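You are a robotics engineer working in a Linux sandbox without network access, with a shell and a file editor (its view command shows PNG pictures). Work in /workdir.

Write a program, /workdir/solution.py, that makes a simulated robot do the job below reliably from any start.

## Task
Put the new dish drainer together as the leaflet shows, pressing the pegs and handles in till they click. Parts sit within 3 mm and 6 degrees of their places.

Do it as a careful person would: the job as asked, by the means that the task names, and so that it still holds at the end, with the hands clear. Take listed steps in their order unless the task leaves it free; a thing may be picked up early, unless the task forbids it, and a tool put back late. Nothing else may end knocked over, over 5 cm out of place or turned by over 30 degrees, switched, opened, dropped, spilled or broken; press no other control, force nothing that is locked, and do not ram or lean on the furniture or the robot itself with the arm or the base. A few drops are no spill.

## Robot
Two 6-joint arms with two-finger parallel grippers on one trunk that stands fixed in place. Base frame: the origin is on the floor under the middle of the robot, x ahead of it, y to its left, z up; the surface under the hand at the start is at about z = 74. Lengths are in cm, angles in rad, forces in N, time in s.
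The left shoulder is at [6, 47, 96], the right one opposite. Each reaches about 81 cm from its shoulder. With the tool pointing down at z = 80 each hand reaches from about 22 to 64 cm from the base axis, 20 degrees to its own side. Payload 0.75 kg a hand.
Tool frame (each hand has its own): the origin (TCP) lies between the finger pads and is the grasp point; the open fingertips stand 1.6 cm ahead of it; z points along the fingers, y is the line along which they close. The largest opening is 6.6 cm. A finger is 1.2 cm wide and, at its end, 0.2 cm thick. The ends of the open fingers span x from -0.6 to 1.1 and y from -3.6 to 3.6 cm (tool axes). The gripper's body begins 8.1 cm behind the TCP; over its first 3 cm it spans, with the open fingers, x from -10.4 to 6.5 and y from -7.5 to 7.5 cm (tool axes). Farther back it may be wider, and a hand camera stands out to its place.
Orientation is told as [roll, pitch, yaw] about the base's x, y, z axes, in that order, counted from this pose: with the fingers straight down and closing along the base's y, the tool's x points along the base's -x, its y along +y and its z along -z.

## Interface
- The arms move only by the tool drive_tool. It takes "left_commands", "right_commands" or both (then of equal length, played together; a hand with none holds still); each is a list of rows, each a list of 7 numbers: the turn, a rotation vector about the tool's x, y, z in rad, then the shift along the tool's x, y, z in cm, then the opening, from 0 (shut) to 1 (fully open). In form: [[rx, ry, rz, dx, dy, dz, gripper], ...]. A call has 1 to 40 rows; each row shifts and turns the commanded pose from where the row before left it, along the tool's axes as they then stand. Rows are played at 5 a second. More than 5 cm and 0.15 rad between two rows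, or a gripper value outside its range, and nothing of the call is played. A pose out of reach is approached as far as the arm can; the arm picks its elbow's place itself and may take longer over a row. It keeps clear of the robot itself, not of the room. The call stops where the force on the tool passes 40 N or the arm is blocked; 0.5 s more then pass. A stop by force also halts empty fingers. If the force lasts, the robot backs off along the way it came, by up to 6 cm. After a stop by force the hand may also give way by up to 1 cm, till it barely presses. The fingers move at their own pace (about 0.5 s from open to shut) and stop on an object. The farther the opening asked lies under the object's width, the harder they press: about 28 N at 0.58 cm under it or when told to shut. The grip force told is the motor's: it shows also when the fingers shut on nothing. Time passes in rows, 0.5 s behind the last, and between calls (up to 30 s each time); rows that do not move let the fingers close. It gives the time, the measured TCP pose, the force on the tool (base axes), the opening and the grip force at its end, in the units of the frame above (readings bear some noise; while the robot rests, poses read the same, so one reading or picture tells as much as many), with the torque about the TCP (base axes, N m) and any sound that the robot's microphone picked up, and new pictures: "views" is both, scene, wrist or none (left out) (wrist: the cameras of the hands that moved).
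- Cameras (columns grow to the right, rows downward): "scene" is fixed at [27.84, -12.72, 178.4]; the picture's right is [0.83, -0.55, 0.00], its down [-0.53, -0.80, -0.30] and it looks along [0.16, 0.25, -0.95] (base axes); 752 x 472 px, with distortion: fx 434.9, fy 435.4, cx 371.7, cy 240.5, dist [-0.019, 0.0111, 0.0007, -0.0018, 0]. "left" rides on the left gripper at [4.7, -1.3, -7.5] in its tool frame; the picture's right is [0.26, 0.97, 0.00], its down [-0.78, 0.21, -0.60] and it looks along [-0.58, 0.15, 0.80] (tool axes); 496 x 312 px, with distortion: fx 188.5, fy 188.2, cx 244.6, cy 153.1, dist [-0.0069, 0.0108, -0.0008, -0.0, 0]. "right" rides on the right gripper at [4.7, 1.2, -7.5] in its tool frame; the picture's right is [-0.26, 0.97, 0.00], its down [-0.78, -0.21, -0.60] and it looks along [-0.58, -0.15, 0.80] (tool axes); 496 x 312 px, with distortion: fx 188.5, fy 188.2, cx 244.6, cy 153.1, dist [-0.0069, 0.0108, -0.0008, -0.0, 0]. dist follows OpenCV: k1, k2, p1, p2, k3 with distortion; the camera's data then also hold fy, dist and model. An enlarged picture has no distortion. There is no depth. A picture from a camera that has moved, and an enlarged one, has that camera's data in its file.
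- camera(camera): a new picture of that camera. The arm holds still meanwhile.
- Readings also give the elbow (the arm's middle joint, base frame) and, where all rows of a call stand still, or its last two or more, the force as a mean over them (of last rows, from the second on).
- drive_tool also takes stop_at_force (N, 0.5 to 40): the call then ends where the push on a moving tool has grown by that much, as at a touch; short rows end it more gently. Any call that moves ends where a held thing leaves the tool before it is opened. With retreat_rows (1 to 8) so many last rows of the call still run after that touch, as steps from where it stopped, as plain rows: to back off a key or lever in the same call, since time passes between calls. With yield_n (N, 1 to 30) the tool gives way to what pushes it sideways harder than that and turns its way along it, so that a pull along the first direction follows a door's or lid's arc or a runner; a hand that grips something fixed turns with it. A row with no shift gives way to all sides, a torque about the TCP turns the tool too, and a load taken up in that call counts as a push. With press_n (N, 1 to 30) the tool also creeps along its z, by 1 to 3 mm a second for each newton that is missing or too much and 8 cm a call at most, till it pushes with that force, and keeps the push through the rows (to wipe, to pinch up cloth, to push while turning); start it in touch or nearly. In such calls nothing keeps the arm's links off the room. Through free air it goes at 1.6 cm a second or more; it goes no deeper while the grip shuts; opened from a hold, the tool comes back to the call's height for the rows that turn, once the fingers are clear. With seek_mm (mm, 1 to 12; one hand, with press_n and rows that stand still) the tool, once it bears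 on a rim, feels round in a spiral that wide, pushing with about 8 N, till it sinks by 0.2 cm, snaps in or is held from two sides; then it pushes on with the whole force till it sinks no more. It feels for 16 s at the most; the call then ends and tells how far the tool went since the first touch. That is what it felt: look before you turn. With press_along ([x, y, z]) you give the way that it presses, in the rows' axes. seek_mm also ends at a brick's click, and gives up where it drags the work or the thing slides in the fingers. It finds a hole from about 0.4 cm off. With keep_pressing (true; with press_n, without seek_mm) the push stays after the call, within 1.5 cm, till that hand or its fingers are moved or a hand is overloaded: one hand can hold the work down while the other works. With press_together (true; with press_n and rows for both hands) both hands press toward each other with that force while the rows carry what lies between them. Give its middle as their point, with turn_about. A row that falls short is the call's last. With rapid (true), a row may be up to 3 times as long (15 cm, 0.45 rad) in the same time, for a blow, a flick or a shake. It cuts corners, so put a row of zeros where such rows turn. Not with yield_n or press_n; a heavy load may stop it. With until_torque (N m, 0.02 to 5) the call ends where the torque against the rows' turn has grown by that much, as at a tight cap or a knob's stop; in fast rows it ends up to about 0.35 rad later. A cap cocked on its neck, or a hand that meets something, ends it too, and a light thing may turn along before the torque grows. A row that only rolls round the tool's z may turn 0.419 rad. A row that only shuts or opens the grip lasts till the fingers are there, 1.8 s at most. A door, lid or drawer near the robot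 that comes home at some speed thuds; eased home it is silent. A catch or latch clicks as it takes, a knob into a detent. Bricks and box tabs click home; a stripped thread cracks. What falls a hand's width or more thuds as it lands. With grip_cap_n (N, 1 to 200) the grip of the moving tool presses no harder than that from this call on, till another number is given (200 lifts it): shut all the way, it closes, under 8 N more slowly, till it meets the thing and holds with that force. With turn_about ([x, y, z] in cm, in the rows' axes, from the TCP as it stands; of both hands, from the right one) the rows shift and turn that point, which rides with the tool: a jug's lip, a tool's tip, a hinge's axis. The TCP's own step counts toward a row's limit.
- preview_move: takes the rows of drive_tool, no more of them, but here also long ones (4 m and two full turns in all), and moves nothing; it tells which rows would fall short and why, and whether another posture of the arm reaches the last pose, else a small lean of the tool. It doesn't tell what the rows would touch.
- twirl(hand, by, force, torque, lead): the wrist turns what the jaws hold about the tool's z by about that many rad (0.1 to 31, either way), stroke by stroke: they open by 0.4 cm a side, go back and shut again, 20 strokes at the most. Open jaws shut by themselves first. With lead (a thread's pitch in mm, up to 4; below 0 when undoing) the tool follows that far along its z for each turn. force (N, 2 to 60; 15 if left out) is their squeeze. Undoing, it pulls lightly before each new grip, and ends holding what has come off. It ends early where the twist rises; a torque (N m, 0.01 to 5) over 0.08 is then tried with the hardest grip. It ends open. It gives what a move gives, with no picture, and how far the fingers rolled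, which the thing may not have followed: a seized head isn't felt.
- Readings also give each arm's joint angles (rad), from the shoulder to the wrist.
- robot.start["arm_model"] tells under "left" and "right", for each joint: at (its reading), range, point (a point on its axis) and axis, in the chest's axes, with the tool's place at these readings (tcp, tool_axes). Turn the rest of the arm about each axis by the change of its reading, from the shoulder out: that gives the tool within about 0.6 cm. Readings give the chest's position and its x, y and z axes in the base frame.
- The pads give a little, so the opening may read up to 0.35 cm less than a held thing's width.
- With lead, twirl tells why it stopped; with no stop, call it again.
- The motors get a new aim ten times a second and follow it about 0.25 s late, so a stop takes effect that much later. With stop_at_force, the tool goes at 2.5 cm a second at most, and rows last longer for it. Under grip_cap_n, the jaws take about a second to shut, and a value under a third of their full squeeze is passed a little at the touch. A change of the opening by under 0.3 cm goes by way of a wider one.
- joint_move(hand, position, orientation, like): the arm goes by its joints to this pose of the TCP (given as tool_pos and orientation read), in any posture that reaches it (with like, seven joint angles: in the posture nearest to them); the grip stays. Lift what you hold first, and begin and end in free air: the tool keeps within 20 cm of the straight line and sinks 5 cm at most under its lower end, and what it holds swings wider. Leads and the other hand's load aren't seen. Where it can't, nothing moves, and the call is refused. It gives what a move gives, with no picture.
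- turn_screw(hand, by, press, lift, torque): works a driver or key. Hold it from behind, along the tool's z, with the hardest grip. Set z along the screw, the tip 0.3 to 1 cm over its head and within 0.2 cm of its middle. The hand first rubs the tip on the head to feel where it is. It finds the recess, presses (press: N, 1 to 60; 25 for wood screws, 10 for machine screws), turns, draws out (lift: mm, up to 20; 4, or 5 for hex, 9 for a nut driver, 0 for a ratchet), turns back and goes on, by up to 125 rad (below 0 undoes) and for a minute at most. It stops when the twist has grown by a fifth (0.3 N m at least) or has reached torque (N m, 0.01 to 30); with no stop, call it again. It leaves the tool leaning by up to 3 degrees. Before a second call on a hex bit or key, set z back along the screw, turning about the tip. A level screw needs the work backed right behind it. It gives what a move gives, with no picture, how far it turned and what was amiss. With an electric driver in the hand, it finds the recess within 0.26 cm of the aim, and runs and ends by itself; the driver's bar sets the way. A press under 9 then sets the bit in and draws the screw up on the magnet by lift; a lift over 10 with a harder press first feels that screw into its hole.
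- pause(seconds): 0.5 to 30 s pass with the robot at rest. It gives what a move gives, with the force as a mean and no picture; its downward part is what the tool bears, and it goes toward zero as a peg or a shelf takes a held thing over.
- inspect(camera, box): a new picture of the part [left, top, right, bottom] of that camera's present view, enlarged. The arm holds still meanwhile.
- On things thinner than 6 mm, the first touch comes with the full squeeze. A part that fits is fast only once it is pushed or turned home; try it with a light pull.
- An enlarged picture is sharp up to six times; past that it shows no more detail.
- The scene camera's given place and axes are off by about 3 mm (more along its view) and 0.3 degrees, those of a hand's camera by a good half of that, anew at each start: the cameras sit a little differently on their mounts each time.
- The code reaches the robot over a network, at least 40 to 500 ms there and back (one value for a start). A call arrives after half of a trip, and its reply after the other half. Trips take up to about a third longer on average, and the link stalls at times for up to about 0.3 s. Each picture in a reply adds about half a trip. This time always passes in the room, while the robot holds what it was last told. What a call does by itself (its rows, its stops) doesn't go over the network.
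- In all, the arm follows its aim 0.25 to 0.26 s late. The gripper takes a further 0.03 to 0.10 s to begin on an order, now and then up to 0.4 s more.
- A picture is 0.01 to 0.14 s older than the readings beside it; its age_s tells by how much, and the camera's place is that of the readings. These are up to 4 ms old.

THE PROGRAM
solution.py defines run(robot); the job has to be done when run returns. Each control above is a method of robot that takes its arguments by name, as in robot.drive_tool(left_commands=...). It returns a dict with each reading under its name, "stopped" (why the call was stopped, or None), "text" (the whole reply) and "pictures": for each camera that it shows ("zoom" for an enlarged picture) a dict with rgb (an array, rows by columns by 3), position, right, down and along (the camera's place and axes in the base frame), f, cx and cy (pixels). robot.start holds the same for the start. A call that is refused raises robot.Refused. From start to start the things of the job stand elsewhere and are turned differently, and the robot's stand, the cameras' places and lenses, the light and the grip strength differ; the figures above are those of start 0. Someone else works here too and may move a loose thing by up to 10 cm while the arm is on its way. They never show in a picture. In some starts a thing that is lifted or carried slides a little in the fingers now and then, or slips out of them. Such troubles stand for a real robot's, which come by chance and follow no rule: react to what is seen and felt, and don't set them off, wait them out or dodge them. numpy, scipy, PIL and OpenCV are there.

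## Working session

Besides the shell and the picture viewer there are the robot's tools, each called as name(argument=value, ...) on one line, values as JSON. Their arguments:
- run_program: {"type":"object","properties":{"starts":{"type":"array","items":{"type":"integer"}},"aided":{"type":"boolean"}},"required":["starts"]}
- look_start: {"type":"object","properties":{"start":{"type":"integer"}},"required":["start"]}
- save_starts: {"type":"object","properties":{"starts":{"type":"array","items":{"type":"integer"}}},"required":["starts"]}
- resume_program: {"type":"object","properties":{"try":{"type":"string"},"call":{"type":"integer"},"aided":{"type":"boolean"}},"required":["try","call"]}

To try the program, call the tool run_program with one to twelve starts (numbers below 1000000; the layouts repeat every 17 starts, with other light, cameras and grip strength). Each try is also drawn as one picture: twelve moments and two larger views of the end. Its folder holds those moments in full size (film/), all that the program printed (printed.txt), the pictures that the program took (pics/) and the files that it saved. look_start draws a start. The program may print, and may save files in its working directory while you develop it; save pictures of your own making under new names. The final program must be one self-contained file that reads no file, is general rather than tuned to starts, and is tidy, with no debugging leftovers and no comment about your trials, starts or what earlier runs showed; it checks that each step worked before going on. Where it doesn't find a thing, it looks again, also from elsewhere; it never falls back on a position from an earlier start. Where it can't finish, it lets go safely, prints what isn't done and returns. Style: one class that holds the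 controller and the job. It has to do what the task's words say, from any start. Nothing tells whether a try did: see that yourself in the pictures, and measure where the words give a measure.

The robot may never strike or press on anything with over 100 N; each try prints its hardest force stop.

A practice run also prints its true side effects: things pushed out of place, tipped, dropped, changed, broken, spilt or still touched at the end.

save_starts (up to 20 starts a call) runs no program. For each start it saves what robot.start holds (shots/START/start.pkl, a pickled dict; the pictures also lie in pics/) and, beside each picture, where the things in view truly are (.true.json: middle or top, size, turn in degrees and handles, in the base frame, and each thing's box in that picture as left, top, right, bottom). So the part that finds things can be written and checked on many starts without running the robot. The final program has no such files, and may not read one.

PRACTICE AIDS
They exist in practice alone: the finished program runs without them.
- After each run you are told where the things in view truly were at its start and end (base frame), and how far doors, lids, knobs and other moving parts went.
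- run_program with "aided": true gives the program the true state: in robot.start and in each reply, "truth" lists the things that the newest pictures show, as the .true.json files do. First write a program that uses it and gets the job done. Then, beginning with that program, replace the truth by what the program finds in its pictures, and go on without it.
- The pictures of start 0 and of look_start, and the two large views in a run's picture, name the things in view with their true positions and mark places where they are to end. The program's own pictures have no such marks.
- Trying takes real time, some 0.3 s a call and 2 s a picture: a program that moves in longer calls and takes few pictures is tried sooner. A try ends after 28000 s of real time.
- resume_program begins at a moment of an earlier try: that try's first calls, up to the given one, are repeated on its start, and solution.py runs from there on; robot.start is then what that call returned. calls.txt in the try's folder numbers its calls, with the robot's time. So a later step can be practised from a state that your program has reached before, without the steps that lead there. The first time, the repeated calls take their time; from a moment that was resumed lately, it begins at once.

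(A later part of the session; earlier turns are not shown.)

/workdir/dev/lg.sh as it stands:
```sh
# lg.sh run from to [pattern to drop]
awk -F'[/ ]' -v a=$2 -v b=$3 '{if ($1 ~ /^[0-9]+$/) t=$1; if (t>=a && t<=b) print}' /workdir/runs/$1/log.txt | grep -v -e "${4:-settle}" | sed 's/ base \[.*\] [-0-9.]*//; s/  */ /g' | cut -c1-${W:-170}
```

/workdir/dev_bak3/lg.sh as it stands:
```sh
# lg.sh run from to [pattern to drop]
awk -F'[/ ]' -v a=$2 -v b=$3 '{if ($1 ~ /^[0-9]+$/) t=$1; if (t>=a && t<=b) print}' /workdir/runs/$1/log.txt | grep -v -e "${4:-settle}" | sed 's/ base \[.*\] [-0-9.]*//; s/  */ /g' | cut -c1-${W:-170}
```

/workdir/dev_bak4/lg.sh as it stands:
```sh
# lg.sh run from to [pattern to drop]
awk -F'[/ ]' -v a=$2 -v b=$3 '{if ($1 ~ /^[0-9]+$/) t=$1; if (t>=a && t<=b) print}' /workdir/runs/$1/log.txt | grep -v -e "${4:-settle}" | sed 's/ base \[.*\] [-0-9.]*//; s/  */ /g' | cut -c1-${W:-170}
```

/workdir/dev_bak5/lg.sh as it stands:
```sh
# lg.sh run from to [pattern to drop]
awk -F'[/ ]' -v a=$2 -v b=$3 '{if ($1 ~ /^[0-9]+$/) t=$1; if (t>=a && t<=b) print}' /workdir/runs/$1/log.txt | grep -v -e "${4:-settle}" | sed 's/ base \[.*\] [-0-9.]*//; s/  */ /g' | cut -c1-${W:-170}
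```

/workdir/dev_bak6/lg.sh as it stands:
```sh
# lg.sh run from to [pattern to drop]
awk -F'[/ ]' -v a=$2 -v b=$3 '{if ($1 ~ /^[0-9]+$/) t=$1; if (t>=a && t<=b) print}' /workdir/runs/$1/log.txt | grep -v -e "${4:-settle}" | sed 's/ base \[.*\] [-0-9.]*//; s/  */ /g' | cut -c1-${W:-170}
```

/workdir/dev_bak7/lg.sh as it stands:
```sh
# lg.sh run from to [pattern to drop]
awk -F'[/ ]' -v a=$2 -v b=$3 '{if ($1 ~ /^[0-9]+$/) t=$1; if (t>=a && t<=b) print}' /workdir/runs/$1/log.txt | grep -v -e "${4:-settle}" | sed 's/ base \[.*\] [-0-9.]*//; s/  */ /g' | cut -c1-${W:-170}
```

run_program(starts=[38,57,58,59,60,61,62,63,64,65,66,67], aided=true)

```text
start 38: the program ran to its end; ended at 1084 s after 522 calls; force stops 0; side effects: none; picture: runs/031_start38/film.png
truly, at the start (base frame, cm): drainer base middle [56.6, 14.3, 75.2], turned -93.0 degrees; tall plate hoop middle [61.8, 52.1, 79.1], turned -90.0 degrees; tall plate hoop middle [47.8, 45.1, 79.1], turned -90.0 degrees; tall plate hoop middle [61.7, 38.1, 79.1], turned -90.0 degrees; low plate hoop middle [47.8, 52.1, 77.7], turned -90.0 degrees; low plate hoop middle [61.8, 45.1, 77.7], turned -90.0 degrees; low plate hoop middle [47.7, 38.1, 77.7], turned -90.0 degrees; cutlery cup middle [54.8, -34.0, 78.7], turned -57.0 degrees; cutlery cup middle [38.7, 13.3, 78.7], turned -132.0 degrees; tumbler peg middle [45.0, -9.0, 79.1], turned 90.0 degrees; tumbler peg middle [45.0, -14.0, 79.1], turned 90.0 degrees; tumbler peg middle [45.0, -19.0, 79.1], turned 90.0 degrees; tumbler peg middle [45.0, -24.0, 79.1], turned 90.0 degrees; drainer handle middle [61.5, -18.5, 77.6], turned -90.0 degrees; drainer handle middle [61.5, -24.5, 77.6], turned -90.0 degrees; peg packing tray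 middle [55.5, -16.5, 74.8], turned -90.0 degrees
truly, at the end (base frame, cm): drainer base middle [45.8, 8.8, 75.2], turned -3.0 degrees; tall plate hoop middle [37.1, 13.5, 79.2], turned -3.0 degrees; tall plate hoop middle [34.2, 13.6, 79.2], turned -3.0 degrees; tall plate hoop middle [40.0, 13.3, 79.2], turned -3.0 degrees; low plate hoop middle [45.8, 13.1, 77.8], turned -3.0 degrees; low plate hoop middle [42.9, 13.1, 77.8], turned -3.0 degrees; low plate hoop middle [48.7, 12.9, 77.8], turned -3.0 degrees; cutlery cup middle [55.2, 8.6, 79.2], turned 177.0 degrees; cutlery cup middle [55.6, 15.6, 79.2], turned -3.0 degrees; tumbler peg middle [34.6, 2.0, 79.2], turned 118.0 degrees; tumbler peg middle [41.9, 1.7, 79.2], turned 147.0 degrees; tumbler peg middle [49.1, 1.4, 79.2], turned 148.0 degrees; tumbler peg middle [56.2, 1.1, 79.2], turned 57.0 degrees; drainer handle middle [30.6, 9.5, 77.7], turned -3.0 degrees; drainer handle middle [61.0, 8.1, 77.7], turned -2.0 degrees
the base is not where it was
The drainer is put together.

start 57: the program ran to its end; ended at 942 s after 331 calls; force stops 0; side effects: none; picture: runs/031_start57/film.png
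truly, at the start (base frame, cm): drainer base middle [52.3, 10.8, 75.2], turned -94.0 degrees; tall plate hoop middle [53.9, 49.3, 79.1], turned -93.0 degrees; tall plate hoop middle [39.6, 43.1, 79.1], turned -93.0 degrees; tall plate hoop middle [53.1, 35.3, 79.1], turned -93.0 degrees; low plate hoop middle [40.0, 50.1, 77.7], turned -93.0 degrees; low plate hoop middle [53.5, 42.3, 77.7], turned -93.0 degrees; low plate hoop middle [39.2, 36.1, 77.7], turned -93.0 degrees; cutlery cup middle [64.6, -20.6, 78.7], turned -37.0 degrees; cutlery cup middle [29.6, -3.1, 78.7], turned 63.0 degrees; tumbler peg middle [35.0, -14.0, 79.1], turned 90.0 degrees; tumbler peg middle [35.0, -19.0, 79.1], turned 90.0 degrees; tumbler peg middle [35.0, -24.0, 79.1], turned 90.0 degrees; tumbler peg middle [35.0, -29.0, 79.1], turned 90.0 degrees; drainer handle middle [51.5, -23.5, 77.6], turned -90.0 degrees; drainer handle middle [51.5, -29.5, 77.6], turned -90.0 degrees; peg packing tray middle [45.5, -21.5, 74.8], turned -90.0 degrees
truly, at the end (base frame, cm): drainer base middle [37.5, 8.7, 75.2], turned -87.0 degrees; tall plate hoop middle [41.3, 14.9, 79.2], turned -87.0 degrees; tall plate hoop middle [40.9, 20.7, 79.2], turned -87.0 degrees; tall plate hoop middle [41.2, 17.8, 79.2], turned -87.0 degrees; low plate hoop middle [41.6, 9.2, 77.8], turned -87.0 degrees; low plate hoop middle [41.8, 6.2, 77.8], turned 93.0 degrees; low plate hoop middle [41.5, 12.0, 77.8], turned -87.0 degrees; cutlery cup middle [45.2, -0.4, 79.2], turned 3.0 degrees; cutlery cup middle [44.2, -39.7, 76.6], turned -2.0 degrees; tumbler peg middle [35.0, -14.0, 79.1], turned 90.0 degrees; tumbler peg middle [35.0, -19.0, 79.1], turned 90.0 degrees; tumbler peg middle [35.0, -24.0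, 79.1], turned 90.0 degrees; tumbler peg middle [35.0, -29.0, 79.1], turned 90.0 degrees; drainer handle middle [51.5, -23.5, 77.6], turned -90.0 degrees; drainer handle middle [51.5, -29.5, 77.6], turned -90.0 degrees
the right arm was stopped: stopped in row 10 (right hand): the held thing left the tool; the commanded pose is now the measured one
the cup has slipped out of the fingers
the cup is not where it was
the cup is not where it was
the cup is not where it was
the cup is not where it was
the cup is not where it was
the cup is not where it was
Not done: a handle does not sit in its socket; a handle does not sit in its socket; a peg does not sit in its socket; a peg does not sit in its socket; a peg does not sit in its socket; a peg does not sit in its socket; a cup does not sit in its socket

start 58: the program ran to its end; ended at 999 s after 470 calls; force stops 0; side effects: none; picture: runs/031_start58/film.png
truly, at the start (base frame, cm): drainer base middle [54.2, 14.2, 75.2], turned -89.0 degrees; tall plate hoop middle [59.2, 51.9, 79.1], turned -94.0 degrees; tall plate hoop middle [44.7, 46.0, 79.1], turned -94.0 degrees; tall plate hoop middle [58.2, 38.0, 79.1], turned -94.0 degrees; low plate hoop middle [45.3, 53.0, 77.7], turned -94.0 degrees; low plate hoop middle [58.7, 44.9, 77.7], turned -94.0 degrees; low plate hoop middle [44.2, 39.0, 77.7], turned -94.0 degrees; cutlery cup middle [38.3, -33.6, 78.7], turned 113.0 degrees; cutlery cup middle [35.0, 6.0, 78.7], turned 37.0 degrees; tumbler peg middle [40.0, -9.0, 79.1], turned 90.0 degrees; tumbler peg middle [40.0, -14.0, 79.1], turned 90.0 degrees; tumbler peg middle [40.0, -19.0, 79.1], turned 90.0 degrees; tumbler peg middle [40.0, -24.0, 79.1], turned 90.0 degrees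; drainer handle middle [56.5, -18.5, 77.6], turned -90.0 degrees; drainer handle middle [56.5, -24.5, 77.6], turned -90.0 degrees; peg packing tray middle [50.5, -16.5, 74.8], turned -90.0 degrees
truly, at the end (base frame, cm): drainer base middle [44.4, 8.7, 75.2], turned -9.0 degrees; tall plate hoop middle [39.1, 13.8, 79.2], turned -9.0 degrees; tall plate hoop middle [33.4, 14.8, 79.2], turned -9.0 degrees; tall plate hoop middle [36.3, 14.3, 79.2], turned -9.0 degrees; low plate hoop middle [44.9, 12.8, 77.8], turned -9.0 degrees; low plate hoop middle [47.7, 12.3, 77.8], turned -9.0 degrees; low plate hoop middle [42.0, 13.4, 77.8], turned -9.0 degrees; cutlery cup middle [54.9, 14.2, 79.2], turned -9.0 degrees; cutlery cup middle [53.7, 7.3, 79.2], turned 81.0 degrees; tumbler peg middle [32.5, 3.2, 79.2], turned 141.0 degrees; tumbler peg middle [39.7, 2.1, 79.2], turned 141.0 degrees; tumbler peg middle [46.7, 0.9, 79.2], turned 140.0 degrees; tumbler peg middle [54.0, 0.0, 79.2], turned 49.0 degrees; drainer handle middle [29.4, 11.1, 77.7], turned -9.0 degrees; drainer handle middle [59.4, 6.2, 77.7], turned -9.0 degrees
The drainer is put together.

start 59: the program ran to its end; ended at 936 s after 418 calls; force stops 0; side effects: none; picture: runs/031_start59/film.png
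truly, at the start (base frame, cm): drainer base middle [48.6, 10.2, 75.2], turned 157.0 degrees; tall plate hoop middle [57.7, 48.3, 79.1], turned -88.0 degrees; tall plate hoop middle [43.9, 40.9, 79.1], turned -88.0 degrees; tall plate hoop middle [58.1, 34.3, 79.1], turned -88.0 degrees; low plate hoop middle [43.7, 47.9, 77.7], turned -88.0 degrees; low plate hoop middle [57.9, 41.3, 77.7], turned -88.0 degrees; low plate hoop middle [44.1, 33.9, 77.7], turned -88.0 degrees; cutlery cup middle [47.0, -24.5, 79.1], turned 180.0 degrees; cutlery cup middle [53.0, -39.2, 78.7], turned -65.0 degrees; tumbler peg middle [40.0, -14.0, 79.1], turned 90.0 degrees; tumbler peg middle [40.0, -19.0, 79.1], turned 90.0 degrees; tumbler peg middle [40.0, -24.0, 79.1], turned 90.0 degrees; tumbler peg middle [40.0, -29.0, 79.1], turned 90.0 degrees; drainer handle middle [56.5, -23.5, 77.6], turned -90.0 degrees; drainer handle middle [56.5, -29.5, 77.6], turned -90.0 degrees; hoop packing tray middle [50.9, 41.1, 74.8], turned -88.0 degrees
truly, at the end (base frame, cm): drainer base middle [44.5, 5.7, 75.2], turned -10.0 degrees; tall plate hoop middle [36.5, 11.4, 79.2], turned -10.0 degrees; tall plate hoop middle [33.7, 12.0, 79.2], turned -10.0 degrees; tall plate hoop middle [39.4, 10.9, 79.2], turned -10.0 degrees; low plate hoop middle [45.1, 9.8, 77.8], turned 170.0 degrees; low plate hoop middle [47.9, 9.3, 77.8], turned -10.0 degrees; low plate hoop middle [42.3, 10.4, 77.8], turned 170.0 degrees; cutlery cup middle [53.9, 4.1, 79.2], turned -100.0 degrees; cutlery cup middle [55.1, 11.0, 79.2], turned 80.0 degrees; tumbler peg middle [32.7, 0.5, 79.2], turned -70.0 degrees; tumbler peg middle [39.6, -0.9, 79.2], turned 138.0 degrees; tumbler peg middle [46.7,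 -2.2, 79.2], turned 138.0 degrees; tumbler peg middle [53.8, -3.4, 79.2], turned 46.0 degrees; drainer handle middle [29.6, 8.4, 77.7], turned -11.0 degrees; drainer handle middle [59.5, 2.9, 77.7], turned -10.0 degrees
The drainer is put together.

start 60: the program ran to its end; ended at 919 s after 456 calls; force stops 0; side effects: none; picture: runs/031_start60/film.png
truly, at the start (base frame, cm): drainer base middle [48.3, 4.6, 75.2], turned -86.0 degrees; tall plate hoop middle [55.1, 44.0, 79.1], turned -95.0 degrees; tall plate hoop middle [40.6, 38.1, 79.1], turned -95.0 degrees; tall plate hoop middle [54.0, 30.0, 79.1], turned -95.0 degrees; low plate hoop middle [41.2, 45.1, 77.7], turned -95.0 degrees; low plate hoop middle [54.6, 37.0, 77.7], turned -95.0 degrees; low plate hoop middle [40.0, 31.2, 77.7], turned -95.0 degrees; cutlery cup middle [29.9, -5.2, 78.7], turned 101.0 degrees; cutlery cup middle [39.7, -44.3, 78.7], turned 19.0 degrees; tumbler peg middle [35.0, -19.0, 79.1], turned 90.0 degrees; tumbler peg middle [35.0, -24.0, 79.1], turned 90.0 degrees; tumbler peg middle [35.0, -29.0, 79.1], turned 90.0 degrees; tumbler peg middle [35.0, -34.0, 79.1], turned 90.0 degrees; drainer handle middle [51.5, -28.5, 77.6], turned -90.0 degrees; drainer handle middle [51.5, -34.5, 77.6], turned -90.0 degrees; hoop packing tray middle [47.6, 37.6, 74.8], turned -95.0 degrees
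truly, at the end (base frame, cm): drainer base middle [38.6, 4.5, 75.2], turned -36.0 degrees; tall plate hoop middle [33.8, 13.1, 79.2], turned -36.0 degrees; tall plate hoop middle [31.5, 14.8, 79.2], turned -36.0 degrees; tall plate hoop middle [36.2, 11.4, 79.2], turned -36.0 degrees; low plate hoop middle [40.9, 8.0, 77.8], turned -36.0 degrees; low plate hoop middle [38.5, 9.7, 77.8], turned -36.0 degrees; low plate hoop middle [43.2, 6.3, 77.8], turned -36.0 degrees; cutlery cup middle [46.4, -0.9, 79.2], turned 54.0 degrees; cutlery cup middle [50.5, 4.7, 79.2], turned 144.0 degrees; tumbler peg middle [43.0, -7.6, 79.2], turned 23.0 degrees; tumbler peg middle [37.2, -3.6, 79.2], turned 24.0 degrees; tumbler peg middle [31.4, 0.7, 79.2], turned 23.0 degrees; tumbler peg middle [25.6, 5.0, 79.2], turned 145.0 degrees; drainer handle middle [26.3, 13.4, 77.7], turned -36.0 degrees; drainer handle middle [50.8, -4.5, 77.7], turned -36.0 degrees
The drainer is put together.

start 61: the program ran to its end; ended at 1038 s after 446 calls; force stops 0; side effects: none; picture: runs/031_start61/film.png
truly, at the start (base frame, cm): drainer base middle [55.5, -0.3, 75.2], turned -89.0 degrees; tall plate hoop middle [60.1, 38.9, 79.1], turned -88.0 degrees; tall plate hoop middle [46.4, 31.3, 79.1], turned -88.0 degrees; tall plate hoop middle [60.7, 24.9, 79.1], turned -88.0 degrees; low plate hoop middle [46.1, 38.3, 77.7], turned -88.0 degrees; low plate hoop middle [60.4, 31.9, 77.7], turned -88.0 degrees; low plate hoop middle [46.7, 24.3, 77.7], turned -88.0 degrees; cutlery cup middle [46.9, -36.4, 79.1], turned -11.0 degrees; cutlery cup middle [34.9, -5.4, 78.7], turned 138.0 degrees; tumbler peg middle [41.3, -24.5, 79.1], turned 90.0 degrees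; tumbler peg middle [41.4, -29.5, 79.1], turned 90.0 degrees; tumbler peg middle [41.4, -34.5, 79.1], turned 90.0 degrees; tumbler peg middle [41.4, -39.5, 79.1], turned 90.0 degrees; drainer handle middle [57.9, -33.8, 77.6], turned -90.0 degrees; drainer handle middle [57.9, -39.8, 77.6], turned -90.0 degrees; hoop packing tray middle [53.4, 31.6, 74.8], turned -88.0 degrees
truly, at the end (base frame, cm): drainer base middle [45.9, -0.5, 75.2], turned -38.0 degrees; tall plate hoop middle [41.5, 8.4, 79.2], turned -38.0 degrees; tall plate hoop middle [39.2, 10.1, 79.2], turned -38.0 degrees; tall plate hoop middle [43.8, 6.6, 79.2], turned -38.0 degrees; low plate hoop middle [46.1, 4.8, 77.8], turned -38.0 degrees; low plate hoop middle [50.7, 1.2, 77.8], turned -38.0 degrees; low plate hoop middle [48.4, 3.0, 77.8], turned -38.0 degrees; cutlery cup middle [53.5, -6.1, 79.2], turned -128.0 degrees; cutlery cup middle [57.8, -0.6, 79.2], turned -128.0 degrees; tumbler peg middle [50.0, -12.8, 79.2], turned 112.0 degrees; tumbler peg middle [44.4, -8.4, 79.2], turned 43.0 degrees; tumbler peg middle [38.6, -3.9, 79.2], turned 52.0 degrees; tumbler peg middle [32.8, 0.5, 79.2], turned 114.0 degrees; drainer handle middle [57.9, -9.8, 77.7], turned -38.0 degrees; drainer handle middle [33.9, 8.9, 77.7], turned -38.0 degrees
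The drainer is put together.

start 62: the program ran to its end; ended at 903 s after 447 calls; force stops 0; side effects: none; picture: runs/031_start62/film.png
truly, at the start (base frame, cm): drainer base middle [49.1, -4.7, 75.2], turned -86.0 degrees; tall plate hoop middle [54.7, 33.7, 79.1], turned -89.0 degrees; tall plate hoop middle [40.8, 26.5, 79.1], turned -89.0 degrees; tall plate hoop middle [55.0, 19.7, 79.1], turned -89.0 degrees; low plate hoop middle [40.7, 33.5, 77.7], turned -89.0 degrees; low plate hoop middle [54.8, 26.7, 77.7], turned -89.0 degrees; low plate hoop middle [41.0, 19.5, 77.7], turned -89.0 degrees; cutlery cup middle [29.3, -7.4, 78.7], turned 164.0 degrees; cutlery cup middle [50.1, -30.3, 79.1], turned -19.0 degrees; tumbler peg middle [35.0, -29.0, 79.1], turned 90.0 degrees; tumbler peg middle [35.0, -34.0, 79.1], turned 90.0 degrees; tumbler peg middle [35.0, -39.0, 79.1], turned 90.0 degrees; tumbler peg middle [35.0, -44.0, 79.1], turned 90.0 degrees; drainer handle middle [51.5, -38.5, 77.6], turned -90.0 degrees; drainer handle middle [51.5, -44.5, 77.6], turned -90.0 degrees; hoop packing tray middle [47.8, 26.6, 74.8], turned -89.0 degrees
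truly, at the end (base frame, cm): drainer base middle [41.4, -4.9, 75.2], turned -42.0 degrees; tall plate hoop middle [37.6, 4.1, 79.2], turned 138.0 degrees; tall plate hoop middle [35.4, 6.1, 79.2], turned 138.0 degrees; tall plate hoop middle [39.8, 2.2, 79.2], turned 138.0 degrees; low plate hoop middle [44.1, -1.6, 77.8], turned 138.0 degrees; low plate hoop middle [41.9, 0.2, 77.8], turned 138.0 degrees; low plate hoop middle [46.2, -3.6, 77.8], turned 138.0 degrees; cutlery cup middle [53.3, -5.9, 79.2], turned 48.0 degrees; cutlery cup middle [48.6, -11.1, 79.2], turned -42.0 degrees; tumbler peg middle [44.6, -17.4, 79.2], turned 49.0 degrees; tumbler peg middle [39.3, -12.7, 79.2], turned 49.0 degrees; tumbler peg middle [33.9, -7.7, 79.2], turned 49.0 degrees; tumbler peg middle [28.5, -3.0, 79.2], turned 49.0 degrees; drainer handle middle [30.1, 5.2, 77.7], turned -43.0 degrees; drainer handle middle [52.7, -15.1, 77.7], turned -42.0 degrees
The drainer is put together.

start 63: the program ran to its end; ended at 847 s after 427 calls; force stops 0; side effects: none; picture: runs/031_start63/film.png
truly, at the start (base frame, cm): drainer base middle [44.5, 1.2, 75.2], turned 1.0 degrees; tall plate hoop middle [53.8, 41.6, 79.1], turned -93.0 degrees; tall plate hoop middle [39.4, 35.5, 79.1], turned -93.0 degrees; tall plate hoop middle [52.9, 27.6, 79.1], turned -93.0 degrees; low plate hoop middle [39.8, 42.4, 77.7], turned -93.0 degrees; low plate hoop middle [53.3, 34.6, 77.7], turned -93.0 degrees; low plate hoop middle [39.0, 28.5, 77.7], turned -93.0 degrees; cutlery cup middle [43.9, -21.4, 79.1], turned 42.0 degrees; cutlery cup middle [33.0, -44.8, 78.7], turned 95.0 degrees; tumbler peg middle [37.1, -19.2, 79.1], turned 93.0 degrees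; tumbler peg middle [37.4, -24.2, 79.1], turned 93.0 degrees; tumbler peg middle [37.6, -29.2, 79.1], turned 93.0 degrees; tumbler peg middle [37.8, -34.2, 79.1], turned 93.0 degrees; drainer handle middle [54.1, -28.0, 77.6], turned -87.0 degrees; drainer handle middle [54.3, -34.0, 77.6], turned -87.0 degrees; peg packing tray middle [48.0, -26.3, 74.8], turned -87.0 degrees
truly, at the end (base frame, cm): drainer base middle [41.2, 1.2, 75.2], turned -7.0 degrees; tall plate hoop middle [32.9, 6.6, 79.2], turned -7.0 degrees; tall plate hoop middle [30.0, 6.9, 79.2], turned -7.0 degrees; tall plate hoop middle [35.7, 6.2, 79.2], turned -7.0 degrees; low plate hoop middle [41.5, 5.4, 77.8], turned -7.0 degrees; low plate hoop middle [38.7, 5.8, 77.8], turned 173.0 degrees; low plate hoop middle [44.4, 5.1, 77.8], turned -7.0 degrees; cutlery cup middle [50.6, 0.2, 79.2], turned -7.0 degrees; cutlery cup middle [51.5, 7.2, 79.2], turned 82.0 degrees; tumbler peg middle [29.5, -4.5, 79.2], turned 83.0 degrees; tumbler peg middle [36.6, -5.6, 79.2], turned 83.0 degrees; tumbler peg middle [43.8, -6.5, 79.2], turned 143.0 degrees; tumbler peg middle [51.0, -7.3, 79.2], turned 81.0 degrees; drainer handle middle [56.3, -0.7, 77.7], turned -7.0 degrees; drainer handle middle [26.1, 3.1, 77.7], turned -7.0 degrees
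The drainer is put together.

start 64: the program ran to its end; ended at 1021 s after 512 calls; force stops 0; side effects: none; picture: runs/031_start64/film.png
truly, at the start (base frame, cm): drainer base middle [42.1, -4.7, 75.2], turned -94.0 degrees; tall plate hoop middle [54.2, 33.1, 79.1], turned -91.0 degrees; tall plate hoop middle [40.2, 26.3, 79.1], turned -91.0 degrees; tall plate hoop middle [54.1, 19.1, 79.1], turned -91.0 degrees; low plate hoop middle [40.2, 33.3, 77.7], turned -91.0 degrees; low plate hoop middle [54.2, 26.1, 77.7], turned -91.0 degrees; low plate hoop middle [40.1, 19.3, 77.7], turned -91.0 degrees; cutlery cup middle [55.6, -33.5, 79.1], turned 102.0 degrees; cutlery cup middle [43.4, -38.2, 79.1], turned -112.0 degrees; tumbler peg middle [35.5, -31.4, 79.1], turned 95.0 degrees; tumbler peg middle [35.9, -36.3, 79.1], turned 95.0 degrees; tumbler peg middle [36.4, -41.3, 79.1], turned 95.0 degrees; tumbler peg middle [36.8, -46.3, 79.1], turned 95.0 degrees; drainer handle middle [52.8, -39.3, 77.6], turned -85.0 degrees; drainer handle middle [53.3, -45.3, 77.6], turned -85.0 degrees; peg packing tray middle [46.6, -37.9, 74.8], turned -85.0 degrees
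truly, at the end (base frame, cm): drainer base middle [40.9, -6.3, 75.2], turned -41.0 degrees; tall plate hoop middle [37.0, 2.7, 79.2], turned 139.0 degrees; tall plate hoop middle [34.8, 4.7, 79.2], turned 139.0 degrees; tall plate hoop middle [39.2, 0.8, 79.2], turned 139.0 degrees; low plate hoop middle [43.5, -3.0, 77.8], turned -41.0 degrees; low plate hoop middle [41.3, -1.1, 77.8], turned 139.0 degrees; low plate hoop middle [45.7, -4.9, 77.8], turned 139.0 degrees; cutlery cup middle [48.2, -12.4, 79.2], turned 49.0 degrees; cutlery cup middle [52.8, -7.1, 79.2], turned -131.0 degrees; tumbler peg middle [44.3, -18.7, 79.2], turned 49.0 degrees; tumbler peg middle [38.8, -14.1, 79.2], turned 49.0 degrees; tumbler peg middle [33.4, -9.3, 79.2], turned 49.0 degrees; tumbler peg middle [28.0, -4.6, 79.2], turned 48.0 degrees; drainer handle middle [29.5, 3.7, 77.7], turned -42.0 degrees; drainer handle middle [52.3, -16.3, 77.7], turned -41.0 degrees
Not done: a handle does not sit in its socket

start 65: the program ran to its end; ended at 884 s after 438 calls; force stops 0; side effects: none; picture: runs/031_start65/film.png
truly, at the start (base frame, cm): drainer base middle [47.7, 7.7, 75.2], turned -173.0 degrees; tall plate hoop middle [58.6, 41.7, 79.1], turned -93.0 degrees; tall plate hoop middle [44.2, 35.5, 79.1], turned -93.0 degrees; tall plate hoop middle [57.8, 27.7, 79.1], turned -93.0 degrees; low plate hoop middle [44.6, 42.5, 77.7], turned -93.0 degrees; low plate hoop middle [58.2, 34.7, 77.7], turned -93.0 degrees; low plate hoop middle [43.8, 28.5, 77.7], turned -93.0 degrees; cutlery cup middle [50.4, -25.6, 79.1], turned 10.0 degrees; cutlery cup middle [42.3, -10.6, 78.7], turned -14.0 degrees; tumbler peg middle [39.7, -21.5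, 79.1], turned 92.0 degrees; tumbler peg middle [39.9, -26.5, 79.1], turned 92.0 degrees; tumbler peg middle [40.1, -31.5, 79.1], turned 92.0 degrees; tumbler peg middle [40.3, -36.5, 79.1], turned 92.0 degrees; drainer handle middle [56.5, -30.4, 77.6], turned -88.0 degrees; drainer handle middle [56.8, -36.4, 77.6], turned -88.0 degrees; hoop packing tray middle [51.2, 35.1, 74.8], turned -93.0 degrees
truly, at the end (base frame, cm): drainer base middle [46.4, 1.6, 75.2], turned -26.0 degrees; tall plate hoop middle [40.2, 9.3, 79.2], turned -26.0 degrees; tall plate hoop middle [42.8, 8.0, 79.2], turned 154.0 degrees; tall plate hoop middle [37.6, 10.5, 79.2], turned -26.0 degrees; low plate hoop middle [48.1, 5.5, 77.8], turned -26.0 degrees; low plate hoop middle [45.5, 6.8, 77.8], turned -25.0 degrees; low plate hoop middle [50.7, 4.2, 77.8], turned -26.0 degrees; cutlery cup middle [58.1, 4.0, 79.2], turned 154.0 degrees; cutlery cup middle [55.0, -2.3, 79.2], turned 154.0 degrees; tumbler peg middle [52.9, -9.6, 79.2], turned 123.0 degrees; tumbler peg middle [46.5, -6.5, 79.2], turned 124.0 degrees; tumbler peg middle [40.0, -3.4, 79.2], turned 154.0 degrees; tumbler peg middle [33.5, -0.2, 79.2], turned 34.0 degrees; drainer handle middle [60.1, -4.9, 77.7], turned -26.0 degrees; drainer handle middle [32.7, 8.2, 77.7], turned -26.0 degrees
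The drainer is put together.

start 66: the program ran to its end; ended at 1256 s after 631 calls; force stops 0; side effects: none; picture: runs/031_start66/film.png
truly, at the start (base frame, cm): drainer base middle [50.8, 0.3, 75.2], turned -84.0 degrees; tall plate hoop middle [52.5, 40.2, 79.1], turned -86.0 degrees; tall plate hoop middle [39.0, 32.2, 79.1], turned -86.0 degrees; tall plate hoop middle [53.5, 26.2, 79.1], turned -86.0 degrees; low plate hoop middle [38.5, 39.2, 77.7], turned -86.0 degrees; low plate hoop middle [53.0, 33.2, 77.7], turned -86.0 degrees; low plate hoop middle [39.5, 25.2, 77.7], turned -86.0 degrees; cutlery cup middle [42.3, -29.2, 79.1], turned -99.0 degrees; cutlery cup middle [32.2, -47.4, 78.7], turned -147.0 degrees; tumbler peg middle [35.0, -24.0, 79.1], turned 90.0 degrees; tumbler peg middle [35.0, -29.0, 79.1], turned 90.0 degrees; tumbler peg middle [35.0, -34.0, 79.1], turned 90.0 degrees; tumbler peg middle [35.0, -39.0, 79.1], turned 90.0 degrees; drainer handle middle [51.5, -33.5, 77.6], turned -90.0 degrees; drainer handle middle [51.5, -39.5, 77.6], turned -90.0 degrees; hoop packing tray middle [46.0, 32.7, 74.8], turned -86.0 degrees
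truly, at the end (base frame, cm): drainer base middle [37.5, -0.6, 75.2], turned -41.0 degrees; tall plate hoop middle [33.6, 8.5, 79.2], turned -41.0 degrees; tall plate hoop middle [31.4, 10.4, 79.2], turned -41.0 degrees; tall plate hoop middle [35.8, 6.6, 79.2], turned -42.0 degrees; low plate hoop middle [40.1, 2.7, 77.8], turned -41.0 degrees; low plate hoop middle [38.0, 4.6, 77.8], turned -41.0 degrees; low plate hoop middle [42.3, 0.8, 77.8], turned 139.0 degrees; cutlery cup middle [49.4, -1.4, 79.2], turned 49.0 degrees; cutlery cup middle [44.8, -6.6, 79.2], turned 139.0 degrees; tumbler peg middle [40.9, -13.0, 79.2], turned 49.0 degrees; tumbler peg middle [35.4, -8.3, 79.2], turned 49.0 degrees; tumbler peg middle [30.1, -3.5, 79.2], turned 65.0 degrees; tumbler peg middle [24.7, 1.2, 79.2], turned -70.0 degrees; drainer handle middle [48.9, -10.6, 77.7], turned -41.0 degrees; drainer handle middle [25.5, 8.8, 78.4], turned -41.0 degrees
the right arm fell short
the right arm fell short
Not done: a handle does not sit in its socket

start 67: the program ran to its end; ended at 1001 s after 443 calls; force stops 0; side effects: none; picture: runs/031_start67/film.png
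truly, at the start (base frame, cm): drainer base middle [49.1, 11.0, 75.2], turned -87.0 degrees; tall plate hoop middle [52.5, 48.5, 79.1], turned -90.0 degrees; tall plate hoop middle [38.5, 41.5, 79.1], turned -90.0 degrees; tall plate hoop middle [52.5, 34.5, 79.1], turned -90.0 degrees; low plate hoop middle [38.5, 48.5, 77.7], turned -90.0 degrees; low plate hoop middle [52.5, 41.5, 77.7], turned -90.0 degrees; low plate hoop middle [38.5, 34.5, 77.7], turned -90.0 degrees; cutlery cup middle [55.0, -15.0, 79.1], turned -90.0 degrees; cutlery cup middle [34.4, -39.3, 78.7], turned 34.0 degrees; tumbler peg middle [35.0, -14.0, 79.1], turned 90.0 degrees; tumbler peg middle [35.0, -19.0, 79.1], turned 90.0 degrees; tumbler peg middle [35.0, -24.0, 79.1], turned 90.0 degrees; tumbler peg middle [35.0, -29.0, 79.1], turned 90.0 degrees; drainer handle middle [51.5, -23.5, 77.6], turned -90.0 degrees; drainer handle middle [51.5, -29.5, 77.6], turned -90.0 degrees; hoop packing tray middle [45.5, 41.5, 74.8], turned -90.0 degrees
truly, at the end (base frame, cm): drainer base middle [40.1, 5.7, 75.2], turned -10.0 degrees; tall plate hoop middle [34.9, 11.0, 79.2], turned -10.0 degrees; tall plate hoop middle [29.3, 12.0, 79.2], turned -10.0 degrees; tall plate hoop middle [32.1, 11.5, 79.2], turned -10.0 degrees; low plate hoop middle [40.6, 9.9, 77.8], turned -10.0 degrees; low plate hoop middle [37.8, 10.5, 77.8], turned -10.0 degrees; low plate hoop middle [43.5, 9.4, 77.8], turned -10.0 degrees; cutlery cup middle [49.5, 4.3, 79.2], turned -10.0 degrees; cutlery cup middle [50.7, 11.2, 79.2], turned 80.0 degrees; tumbler peg middle [28.1, 0.6, 79.2], turned 19.0 degrees; tumbler peg middle [35.2, -0.7, 79.2], turned 140.0 degrees; tumbler peg middle [42.4, -2.0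, 79.2], turned 139.0 degrees; tumbler peg middle [49.5, -3.2, 79.2], turned 140.0 degrees; drainer handle middle [55.1, 3.0, 77.7], turned -11.0 degrees; drainer handle middle [25.2, 8.4, 77.7], turned -11.0 degrees
The drainer is put together.
```

```bash
cd /workdir; cat /tmp/v2.txt; grep -B22 -A10 -m1 "left the tool" runs/031_start57/log.txt | sed 's/ base \[.*\] [-0-9.]*$//' | cut -c1-200
```

```text
1230 0.40258536585365856
030_start41 70 base False None 0.58 0.59 0.64 [ 0.27 -0.03  0.15] 0.15
030_start41 165 base True low 0.55 0.55 0.64 [-0.12 -0.2   0.32] 0.44
030_start41 167 base False low 0.46 0.46 0.61 [ 0.11 -0.17  0.38] 0.5
030_start41 290 base False handle 0.51 0.51 0.63 [-0.18 -0.08 -0.24] 0.49
030_start41 372 base True peg 0.59 0.57 0.65 [ 0.31  0.44 -0.43] 0.5
030_start42 216 cup False None 0.61 0.61 0.7 [-0.14 -0.14  0.06] 0.16
030_start43 321 base False handle 0.69 0.68 0.73 [-0.11 -0.12  0.09] 0.19
030_start43 348 base False handle 0.41 0.41 0.47 [0.19 0.24 0.17] 0.61
030_start44 245 cup False None 0.75 0.75 0.81 [-0.04  0.22  0.06] 0.12
030_start45 11 cup False None 0.63 0.63 0.84 [ 0.26  0.   -0.12] 0.09
030_start48 234 base False cup 0.55 0.55 0.63 [0.1  0.22 0.09] 0.37
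030_start49 291 peg_tray False None 0.59 0.59 0.7 [-0.31  0.06  0.29] 0.17
030_start52 275 base False handle 0.52 0.52 0.73 [-0.   -0.19 -0.11] 0.97
030_start52 320 base False handle 0.66 0.66 0.77 [-0.15 -0.18  0.19] 0.2
030_start56 287 base False handle 0.37 0.37 0.47 [-0.46 -0.35  0.15] 0.56
030_start56 290 base False handle 0.52 0.51 0.58 [-0.28 -0.34  0.09] 1.27
030_start56 293 base False handle 0.56 0.56 0.6 [-0.24 -0.33  0.05] 0.67
0/1 mount left 0.91 [-0.08  0.21  0.14] 
0/2 mount right 0.89 [ 0.3  -0.18  0.25] 
12/5 survey base 0.59 [52.06 11.23] -94.35 
12/5 survey hoop_tray 0.58 [46.43 43.3 ] -3.31 
12/5 survey peg_tray 0.66 [ 45.21 -21.46] 0.08 
12/6 survey cup 0.76 [ 64.43 -20.67  74.  ] 52.73 
12/7 survey cup 0.74 [29.16 -2.97 74.  ] 62.93 
12/7 view #0
12/7 PLAN 10.43 6830 (left [-3.35 -8.88] 0 [39.56 11.23] -64.35) tall0 tall1 tall2 low3 low4 low5 cup7 cup6 handle9 (left [-10.55  -8.88] 0 [40.81  6.23] -11.85) handle8 peg10 peg11 peg12 peg13 
12/7 ASIDE right 0.00 [29.16 -2.97] [ 44. -47.] 
40/9 hand cup 0.85 [-0.36 -0.02 -0.06 | -1.7 0.9 -2.7] #1
42/11 hand cup 0.74 [-0.37 0.02 -0.05 | -1.7 0.9 -2.6] #2
45/12 settle [ 0.06 -0.02 -0.06] 
48/13 settle [ 0.02 -0.03 -0.07] 
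50/14 grip 5.09 33.40 
50/15 held 0.72 [0.04 -0.03 -0.05 | -1.5 -0.1 -0.1] 
58/18 held 0.59 [0.00 0.01 -0.02 | 0.0 0.1 0.2] 
   TEXT 19 stopped in row 10 (right hand): the held thing left the tool; the commanded pose is now the measured one
62/19 TROUBLE the right arm was stopped: stopped in row 10 (right hand): the held thing left the tool; the commanded pose is now the measured one 
70/22 survey base 0.59 [52.05 11.23] -94.35 
70/22 survey hoop_tray 0.58 [46.43 43.3 ] -3.31 
70/22 survey peg_tray 0.66 [ 45.21 -21.46] 0.09 
70/23 survey cup 0.76 [ 64.43 -20.67  74.  ] 52.75 
70/23 view #3
70/23 TROUBLE the cup has slipped out of the fingers 
70/24 survey base 0.59 [52.05 11.23] -94.35 
70/24 survey hoop_tray 0.58 [46.43 43.29] -3.31 
70/24 survey peg_tray 0.65 [ 45.21 -21.46] 0.08 
```

```bash
cd /workdir; for s in 64 66 38; do echo == $s; grep "FIT\|CHECK handle\|TROUBLE\|heard\|END\|PLAN" runs/031_start$s/log.txt | sed 's/ base \[.*\] [-0-9.]*//' | awk '/FIT \(handle/{p=1} /TROUBLE/{p=1} p' | cut -c1-170 | head -42; done
```

```text
== 64
555/252 FIT (handle -15.20 0 1.57) right 0.40 0.20 
616/286 CHECK handle 0.62 [-0.03 -0.04 -0.01 | -0.6 -0.9 -0.5] 0.75 TRUE d [-0.12  0.03] z 0.0 yaw 0 tilt 0 #89
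652/308 CHECK handle 0.73 [-0.01 -0.07 0.04 | -1.1 -1.1 -1.0] 0.76 TRUE d [-0.2  -0.04] z 0.0 yaw 0 tilt 0 #98
689/330 CHECK handle 0.75 [-0.00 -0.07 0.03 | -1.1 -1.5 -0.8] 0.78 TRUE d [0.14 0.03] z 0.0 yaw -1 tilt 0 #107
727/352 CHECK handle 0.81 [-0.01 -0.08 0.04 | -1.1 -1.3 -0.9] 0.83 TRUE d [0.   0.04] z 0.0 yaw -1 tilt 0 #116
764/374 CHECK handle 0.64 [-0.02 -0.06 0.00 | -0.8 -0.6 -0.6] 0.68 TRUE d [-0.07 -0.03] z 0.0 yaw 0 tilt 0 #125
764/374 FIT (handle 15.20 0 1.57) right 1.10 0.20 
   TEXT 394 heard: snap
814/400 CHECK handle 0.82 [-0.03 -0.02 0.00 | -0.3 -0.7 0.1] 0.82 TRUE d [-0.07  0.04] z 0.0 yaw 0 tilt 0 #133
814/400 FIT (peg -10.80 -7.20 0) right 0.00 0.00 
   TEXT 419 heard: snap
862/425 FIT (peg -3.60 -7.20 0) right 0.00 0.00 
   TEXT 447 heard: snap
912/453 FIT (peg 3.60 -7.20 0) right 0.00 0.00 
   TEXT 476 heard: snap
963/482 FIT (peg 10.80 -7.20 0) right 0.00 0.00 
   TEXT 504 heard: snap
1020/511 END 14 VERDICT ok 
== 66
661/319 FIT (handle 15.20 0 1.57) right 1.11 0.20 
   TEXT 343 heard: snap
717/349 CHECK handle 0.83 [-0.03 -0.02 0.01 | -0.3 -0.2 0.1] 0.80 TRUE d [-0.02 -0.02] z 0.0 yaw 1 tilt 0 #94
717/349 FIT (handle -15.20 0 1.57) right 0.40 0.36 
882/436 CHECK handle 0.67 [-0.03 0.00 0.00 | -0.1 -1.5 -0.5] 0.77 TRUE d [-0.47  0.12] z 0.6 yaw 0 tilt 10 #121
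921/459 CHECK handle 0.69 [-0.01 -0.01 0.03 | -0.1 0.5 -0.2] 0.79 TRUE d [-0.26  0.04] z 0.6 yaw 0 tilt 9 #130
958/481 CHECK handle 0.72 [-0.01 -0.00 0.03 | 0.1 -0.4 -0.1] 0.77 TRUE d [-0.34 -0.03] z 0.6 yaw 0 tilt 9 #139
988/498 TROUBLE the right arm fell short 
992/501 TROUBLE the right arm fell short 
1009/507 CHECK handle 0.47 [-1.42 -0.00 0.50 | -0.0 7.4 0.4] 0.77 TRUE d [-0.85 -0.04] z 0.8 yaw 0 tilt 11 #149
1009/507 PLAN 1.60 5932 peg10 peg11 peg12 peg13 
1009/507 FIT (peg -10.80 -7.20 0) right 0.00 0.00 
   TEXT 539 heard: snap
1091/545 FIT (peg -3.60 -7.20 0) right 0.00 0.00 
   TEXT 565 heard: snap
1143/571 FIT (peg 3.60 -7.20 0) right 0.00 0.00 
   TEXT 595 heard: snap
1198/601 FIT (peg 10.80 -7.20 0) right 0.00 0.00 
   TEXT 623 heard: snap
1256/630 END 14 VERDICT [('handle', np.float64(0.78), 0.75, 10)] 
== 38
560/277 FIT (handle 15.20 0 1.57) right 1.41 0.36 
640/321 TROUBLE the base is not where it was 
   TEXT 332 heard: snap
   TEXT 337 heard: pop
686/339 CHECK handle 0.83 [-0.01 -0.01 0.01 | -0.1 0.0 0.0] 0.83 TRUE d [-0.09  0.04] z 0.0 yaw 0 tilt 0 #97
   TEXT 348 heard: snap
712/354 CHECK handle 0.87 [-0.02 -0.02 0.01 | -0.2 -0.5 0.1] 0.86 TRUE d [-0.09  0.04] z 0.0 yaw 0 tilt 0 #101
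718/356 PLAN 20.53 4942 (left [-10.55  -8.88] 0 [48.64 10.43] -0.48) handle8 (left [-11.05  -8.88] 0 [44.89  7.93] -0.48) peg13 peg12 peg11 peg10 
770/372 PLAN 11.04 4766 handle8 (left [-11.05  -8.88] 0 [45.46  8.33] -3.95) peg13 peg12 peg11 peg10 
770/372 FIT (handle -15.20 0 1.57) right 1.04 0.50 
   TEXT 391 heard: snap
826/397 CHECK handle 0.81 [-0.03 -0.01 -0.01 | -0.3 -0.1 0.1] 0.82 TRUE d [0.04 0.04] z 0.0 yaw 0 tilt 0 #113
868/411 PLAN 7.08 4628 peg13 peg12 peg11 peg10 
868/411 FIT (peg 10.80 -7.20 0) right 3.91 0.64 
   TEXT 435 heard: snap
933/441 FIT (peg 3.60 -7.20 0) right 1.20 0.50 
   TEXT 461 heard: snap
981/467 FIT (peg -3.60 -7.20 0) right 0.44 0.36 
   TEXT 486 heard: snap
1027/492 FIT (peg -10.80 -7.20 0) right 0.14 0.20 
   TEXT 514 heard: snap
1083/521 END 14 VERDICT ok 
```

```bash
cd /workdir; W=180 sh dev/lg.sh 031_start64 555 655
```

```text
555/251 risen [0.07 -0.14 5.26 | -0.2 0.1 0.2] 
555/252 hand base 0.71 [-0.22 -0.27 0.03 | 0.5 -0.8 0.5] #75
555/252 CHECK cup 0.72 [-0.08 0.02 -0.05 | 0.1 0.5 0.4] 0.76 TRUE d [ 0.07 -0.06] z 0.0 yaw 0 tilt 0 #76
555/252 FIT (handle -15.20 0 1.57) right 0.40 0.20 
560/254 hand peg_tray 0.77 [-0.05 -0.34 0.11 | 0.3 -0.1 0.6] #77
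562/256 hand peg_tray 0.79 [-0.09 -0.37 0.11 | 0.4 -0.2 0.6] #78
562/256 part 0.87 [-0.00 -0.01 0.00 | -0.1 -0.1 -0.1] 
569/259 grip 0.85 33.70 
569/260 held 0.85 [0.02 0.01 -0.01 | -1.3 -0.0 0.0] 
577/263 held 0.77 [0.00 -0.01 -0.01 | 0.4 -0.1 -0.1] 
577/263 hand base 0.74 [-0.25 -0.31 0.18 | 0.6 -0.7 0.6] #79
581/265 held 0.86 [0.00 -0.00 -0.01 | 0.4 -0.1 -0.0] 
581/265 hand base 0.65 [-0.20 -0.27 0.18 | 0.6 -0.7 0.5] #80
588/269 held 0.86 [0.00 -0.00 -0.01 | 0.4 -0.1 0.0] 
588/269 hand base 0.69 [-0.19 -0.27 0.17 | 0.5 -0.7 0.5] #81
588/269 seen [0.07 0.06 1.72 | 0.0 -0.0 -0.1] TRUE d [0.16 0.02] z 1.8 yaw -1 tilt 1 
588/269 over 0 [0.07 0.06 1.72 | 0.0 -0.0 -0.1] TRUE d [0.16 0.02] z 1.8 yaw -1 tilt 1 
591/270 down [-0.08 -0.00 0.92 | 0.0 0.0 0.3] TRUE d [ 0.09 -0.05] z 1.0 yaw 0 tilt 1 
593/271 touch [0. 0.] [-0.17 -0.06 0.63 | -0.2 0.3 -0.0] TRUE d [0.02 0.02] z 0.8 yaw 0 tilt 1 
593/272 held 0.85 [0.00 -0.00 0.00 | 0.4 -0.0 0.0] 0.85 [0.00 -0.00 -0.00 | 0.4 -0.1 0.0] 
593/272 hand base 0.64 [-0.07 -0.24 0.18 | 0.5 -0.8 0.4] #82
593/272 seen [-0.06 0.01 0.65 | -0.3 0.2 -0.1] TRUE d [0.02 0.02] z 0.8 yaw 0 tilt 1 
596/273 push 6 [-0.40 -0.10 0.05 | -0.0 0.9 0.2] TRUE d [-0.06 -0.04] z 0.1 yaw 0 tilt 1 
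596/274 held 0.84 [0.00 0.00 0.02 | -0.1 -0.1 -0.0] 0.85 [0.00 -0.00 -0.00 | -0.1 -0.4 -0.0] 
596/274 hand base 0.67 [0.30 -0.23 0.15 | 0.2 -1.1 -0.3] #83
596/274 seen [0.03 -0.00 0.02 | -0.2 0.2 -0.5] TRUE d [-0.06 -0.04] z 0.1 yaw 0 tilt 1 
599/275 push 9 [-0.07 0.05 -0.08 | 0.1 0.2 -0.3] TRUE d [-0.06 -0.04] z 0.0 yaw 0 tilt 0 
599/276 held 0.79 [-0.00 0.01 0.07 | -0.5 0.0 -0.3] 0.83 [0.00 0.00 0.00 | -0.5 -1.2 -0.2] 
599/276 hand base 0.67 [0.27 -0.21 0.14 | 0.3 -1.1 -0.3] #84
599/276 seen [0.02 0.01 -0.07 | -0.3 -1.0 -0.5] TRUE d [-0.06 -0.04] z 0.0 yaw 0 tilt 0 
603/277 push 12 [-0.09 0.06 -0.11 | 0.3 0.1 -0.3] TRUE d [-0.06 -0.04] z 0.0 yaw 0 tilt 0 
603/278 held 0.74 [0.00 0.01 0.07 | -0.8 -0.0 -0.3] 0.77 [0.00 0.00 0.01 | -0.7 -1.0 -0.2] 
603/278 hand base 0.65 [0.28 -0.20 0.15 | 0.3 -1.1 -0.3] #85
603/278 seen [0.03 -0.01 -0.09 | -0.4 -1.0 -0.5] TRUE d [-0.06 -0.04] z 0.0 yaw 0 tilt 0 
606/279 push 15 [-0.07 0.08 -0.15 | 0.3 0.1 -0.3] TRUE d [-0.06 -0.04] z 0.0 yaw 0 tilt 0 
606/280 held 0.69 [0.00 0.01 0.11 | -0.9 -0.0 -0.2] 0.74 [-0.00 -0.01 0.01 | -0.8 -1.1 -0.2] 
606/280 hand base 0.62 [0.27 -0.20 0.14 | 0.3 -1.1 -0.3] #86
606/280 seen [0.03 -0.03 -0.13 | -0.5 -1.0 -0.5] TRUE d [-0.06 -0.04] z 0.0 yaw 0 tilt 0 
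610/281 push 18 [-0.11 0.03 -0.19 | 0.1 0.4 -0.5] TRUE d [-0.06 -0.04] z 0.0 yaw 0 tilt 0 
610/282 held 0.70 [-0.00 0.01 0.15 | -0.7 0.0 0.0] 0.73 [0.00 -0.01 0.01 | -0.5 -1.2 -0.1] 
610/282 hand base 0.63 [0.28 -0.21 0.15 | 0.2 -1.1 -0.3] #87
610/282 seen [0.03 -0.04 -0.16 | -0.4 -0.9 -0.6] TRUE d [-0.06 -0.04] z 0.0 yaw 0 tilt 0 
610/282 RESULT handle 0 
613/284 opened [-0.02 0.00 -0.02 | 0.0 -0.0 -0.0] 1.55 
616/285 risen [-0.05 0.01 7.13 | 0.0 -0.0 0.2] 
616/286 hand base 0.64 [0.32 -0.24 0.15 | 0.4 -1.2 -0.3] #88
616/286 CHECK handle 0.62 [-0.03 -0.04 -0.01 | -0.6 -0.9 -0.5] 0.75 TRUE d [-0.12 0.03] z 0.0 yaw 0 tilt 0 #89
619/288 hand base 0.69 [0.34 -0.23 0.17 | 0.4 -0.6 -0.2] #90
622/290 hand base 0.71 [0.36 -0.22 0.15 | 0.4 -0.6 -0.3] #91
622/290 part 0.90 [-0.02 0.00 0.00 | -0.0 0.3 -0.0] 
629/293 grip 0.84 33.20 
629/294 held 0.86 [0.04 -0.00 -0.03 | -0.3 0.0 0.1] 
632/295 push 6 [-0.10 0.08 -0.06 | 0.3 0.4 -0.4] TRUE d [-0.2 -0.04] z 0.0 yaw 0 tilt 0 
632/296 held 0.77 [0.00 0.01 0.04 | -0.7 -0.0 -0.1] 0.84 [0.00 -0.00 0.00 | -0.7 -0.8 -0.0] 
632/296 hand base 0.69 [0.38 -0.23 0.17 | 0.3 -0.7 -0.4] #92
632/296 seen [0.01 0.00 -0.04 | -0.4 -0.5 -0.5] TRUE d [-0.2 -0.04] z 0.0 yaw 0 tilt 0 
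635/297 push 9 [-0.07 0.07 -0.06 | 0.4 0.3 -0.6] TRUE d [-0.2 -0.04] z 0.0 yaw 0 tilt 0 
635/298 held 0.76 [0.00 0.01 0.05 | -0.9 -0.0 -0.1] 0.82 [0.00 -0.00 0.00 | -0.9 -0.8 -0.1] 
635/298 hand base 0.66 [0.36 -0.23 0.16 | 0.3 -0.7 -0.4] #93
635/298 seen [-0.00 -0.02 -0.06 | -0.5 -0.5 -0.7] TRUE d [-0.2 -0.04] z 0.0 yaw 0 tilt 0 
638/299 push 12 [-0.11 0.08 -0.11 | 0.3 0.4 -0.5] TRUE d [-0.2 -0.04] z 0.0 yaw 0 tilt 0 
638/300 held 0.71 [0.00 0.01 0.08 | -0.9 -0.0 -0.1] 0.78 [0.00 -0.00 0.01 | -0.8 -1.0 -0.1] 
638/300 hand base 0.64 [0.39 -0.23 0.16 | 0.3 -0.7 -0.5] #94
638/300 seen [0.02 -0.01 -0.09 | -0.5 -0.6 -0.6] TRUE d [-0.2 -0.04] z 0.0 yaw 0 tilt 0 
642/301 push 15 [-0.09 0.07 -0.13 | 0.3 0.5 -0.5] TRUE d [-0.2 -0.04] z 0.0 yaw 0 tilt 0 
642/302 held 0.72 [-0.00 0.01 0.11 | -0.9 0.1 -0.1] 0.76 [-0.00 -0.00 0.01 | -0.8 -1.2 -0.1] 
642/302 hand base 0.63 [0.38 -0.21 0.16 | 0.3 -0.7 -0.5] #95
642/302 seen [0.03 0.01 -0.11 | -0.5 -0.7 -0.6] TRUE d [-0.2 -0.04] z 0.0 yaw 0 tilt 0 
645/303 push 18 [-0.09 0.06 -0.16 | 0.3 0.4 -0.5] TRUE d [-0.2 -0.04] z 0.0 yaw 0 tilt 0 
645/304 held 0.68 [0.00 0.00 0.12 | -0.9 -0.0 -0.0] 0.71 [-0.00 -0.01 0.01 | -0.8 -1.1 -0.1] 
645/304 hand base 0.60 [0.40 -0.21 0.15 | 0.4 -0.8 -0.5] #96
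645/304 seen [0.04 -0.03 -0.15 | -0.5 -0.8 -0.6] TRUE d [-0.2 -0.04] z 0.0 yaw 0 tilt 0 
649/306 opened [-0.01 0.01 -0.01 | -0.2 -0.1 -0.1] 1.52 
652/307 risen [0.08 0.03 7.27 | 0.0 0.4 0.2] 
652/308 hand base 0.64 [0.38 -0.26 0.16 | 0.5 -0.9 -0.4] #97
652/308 CHECK handle 0.73 [-0.01 -0.07 0.04 | -1.1 -1.1 -1.0] 0.76 TRUE d [-0.2 -0.04] z 0.0 yaw 0 tilt 0 #98
655/310 hand base 0.67 [0.33 -0.23 0.12 | 0.3 -0.8 -0.5] #99
```

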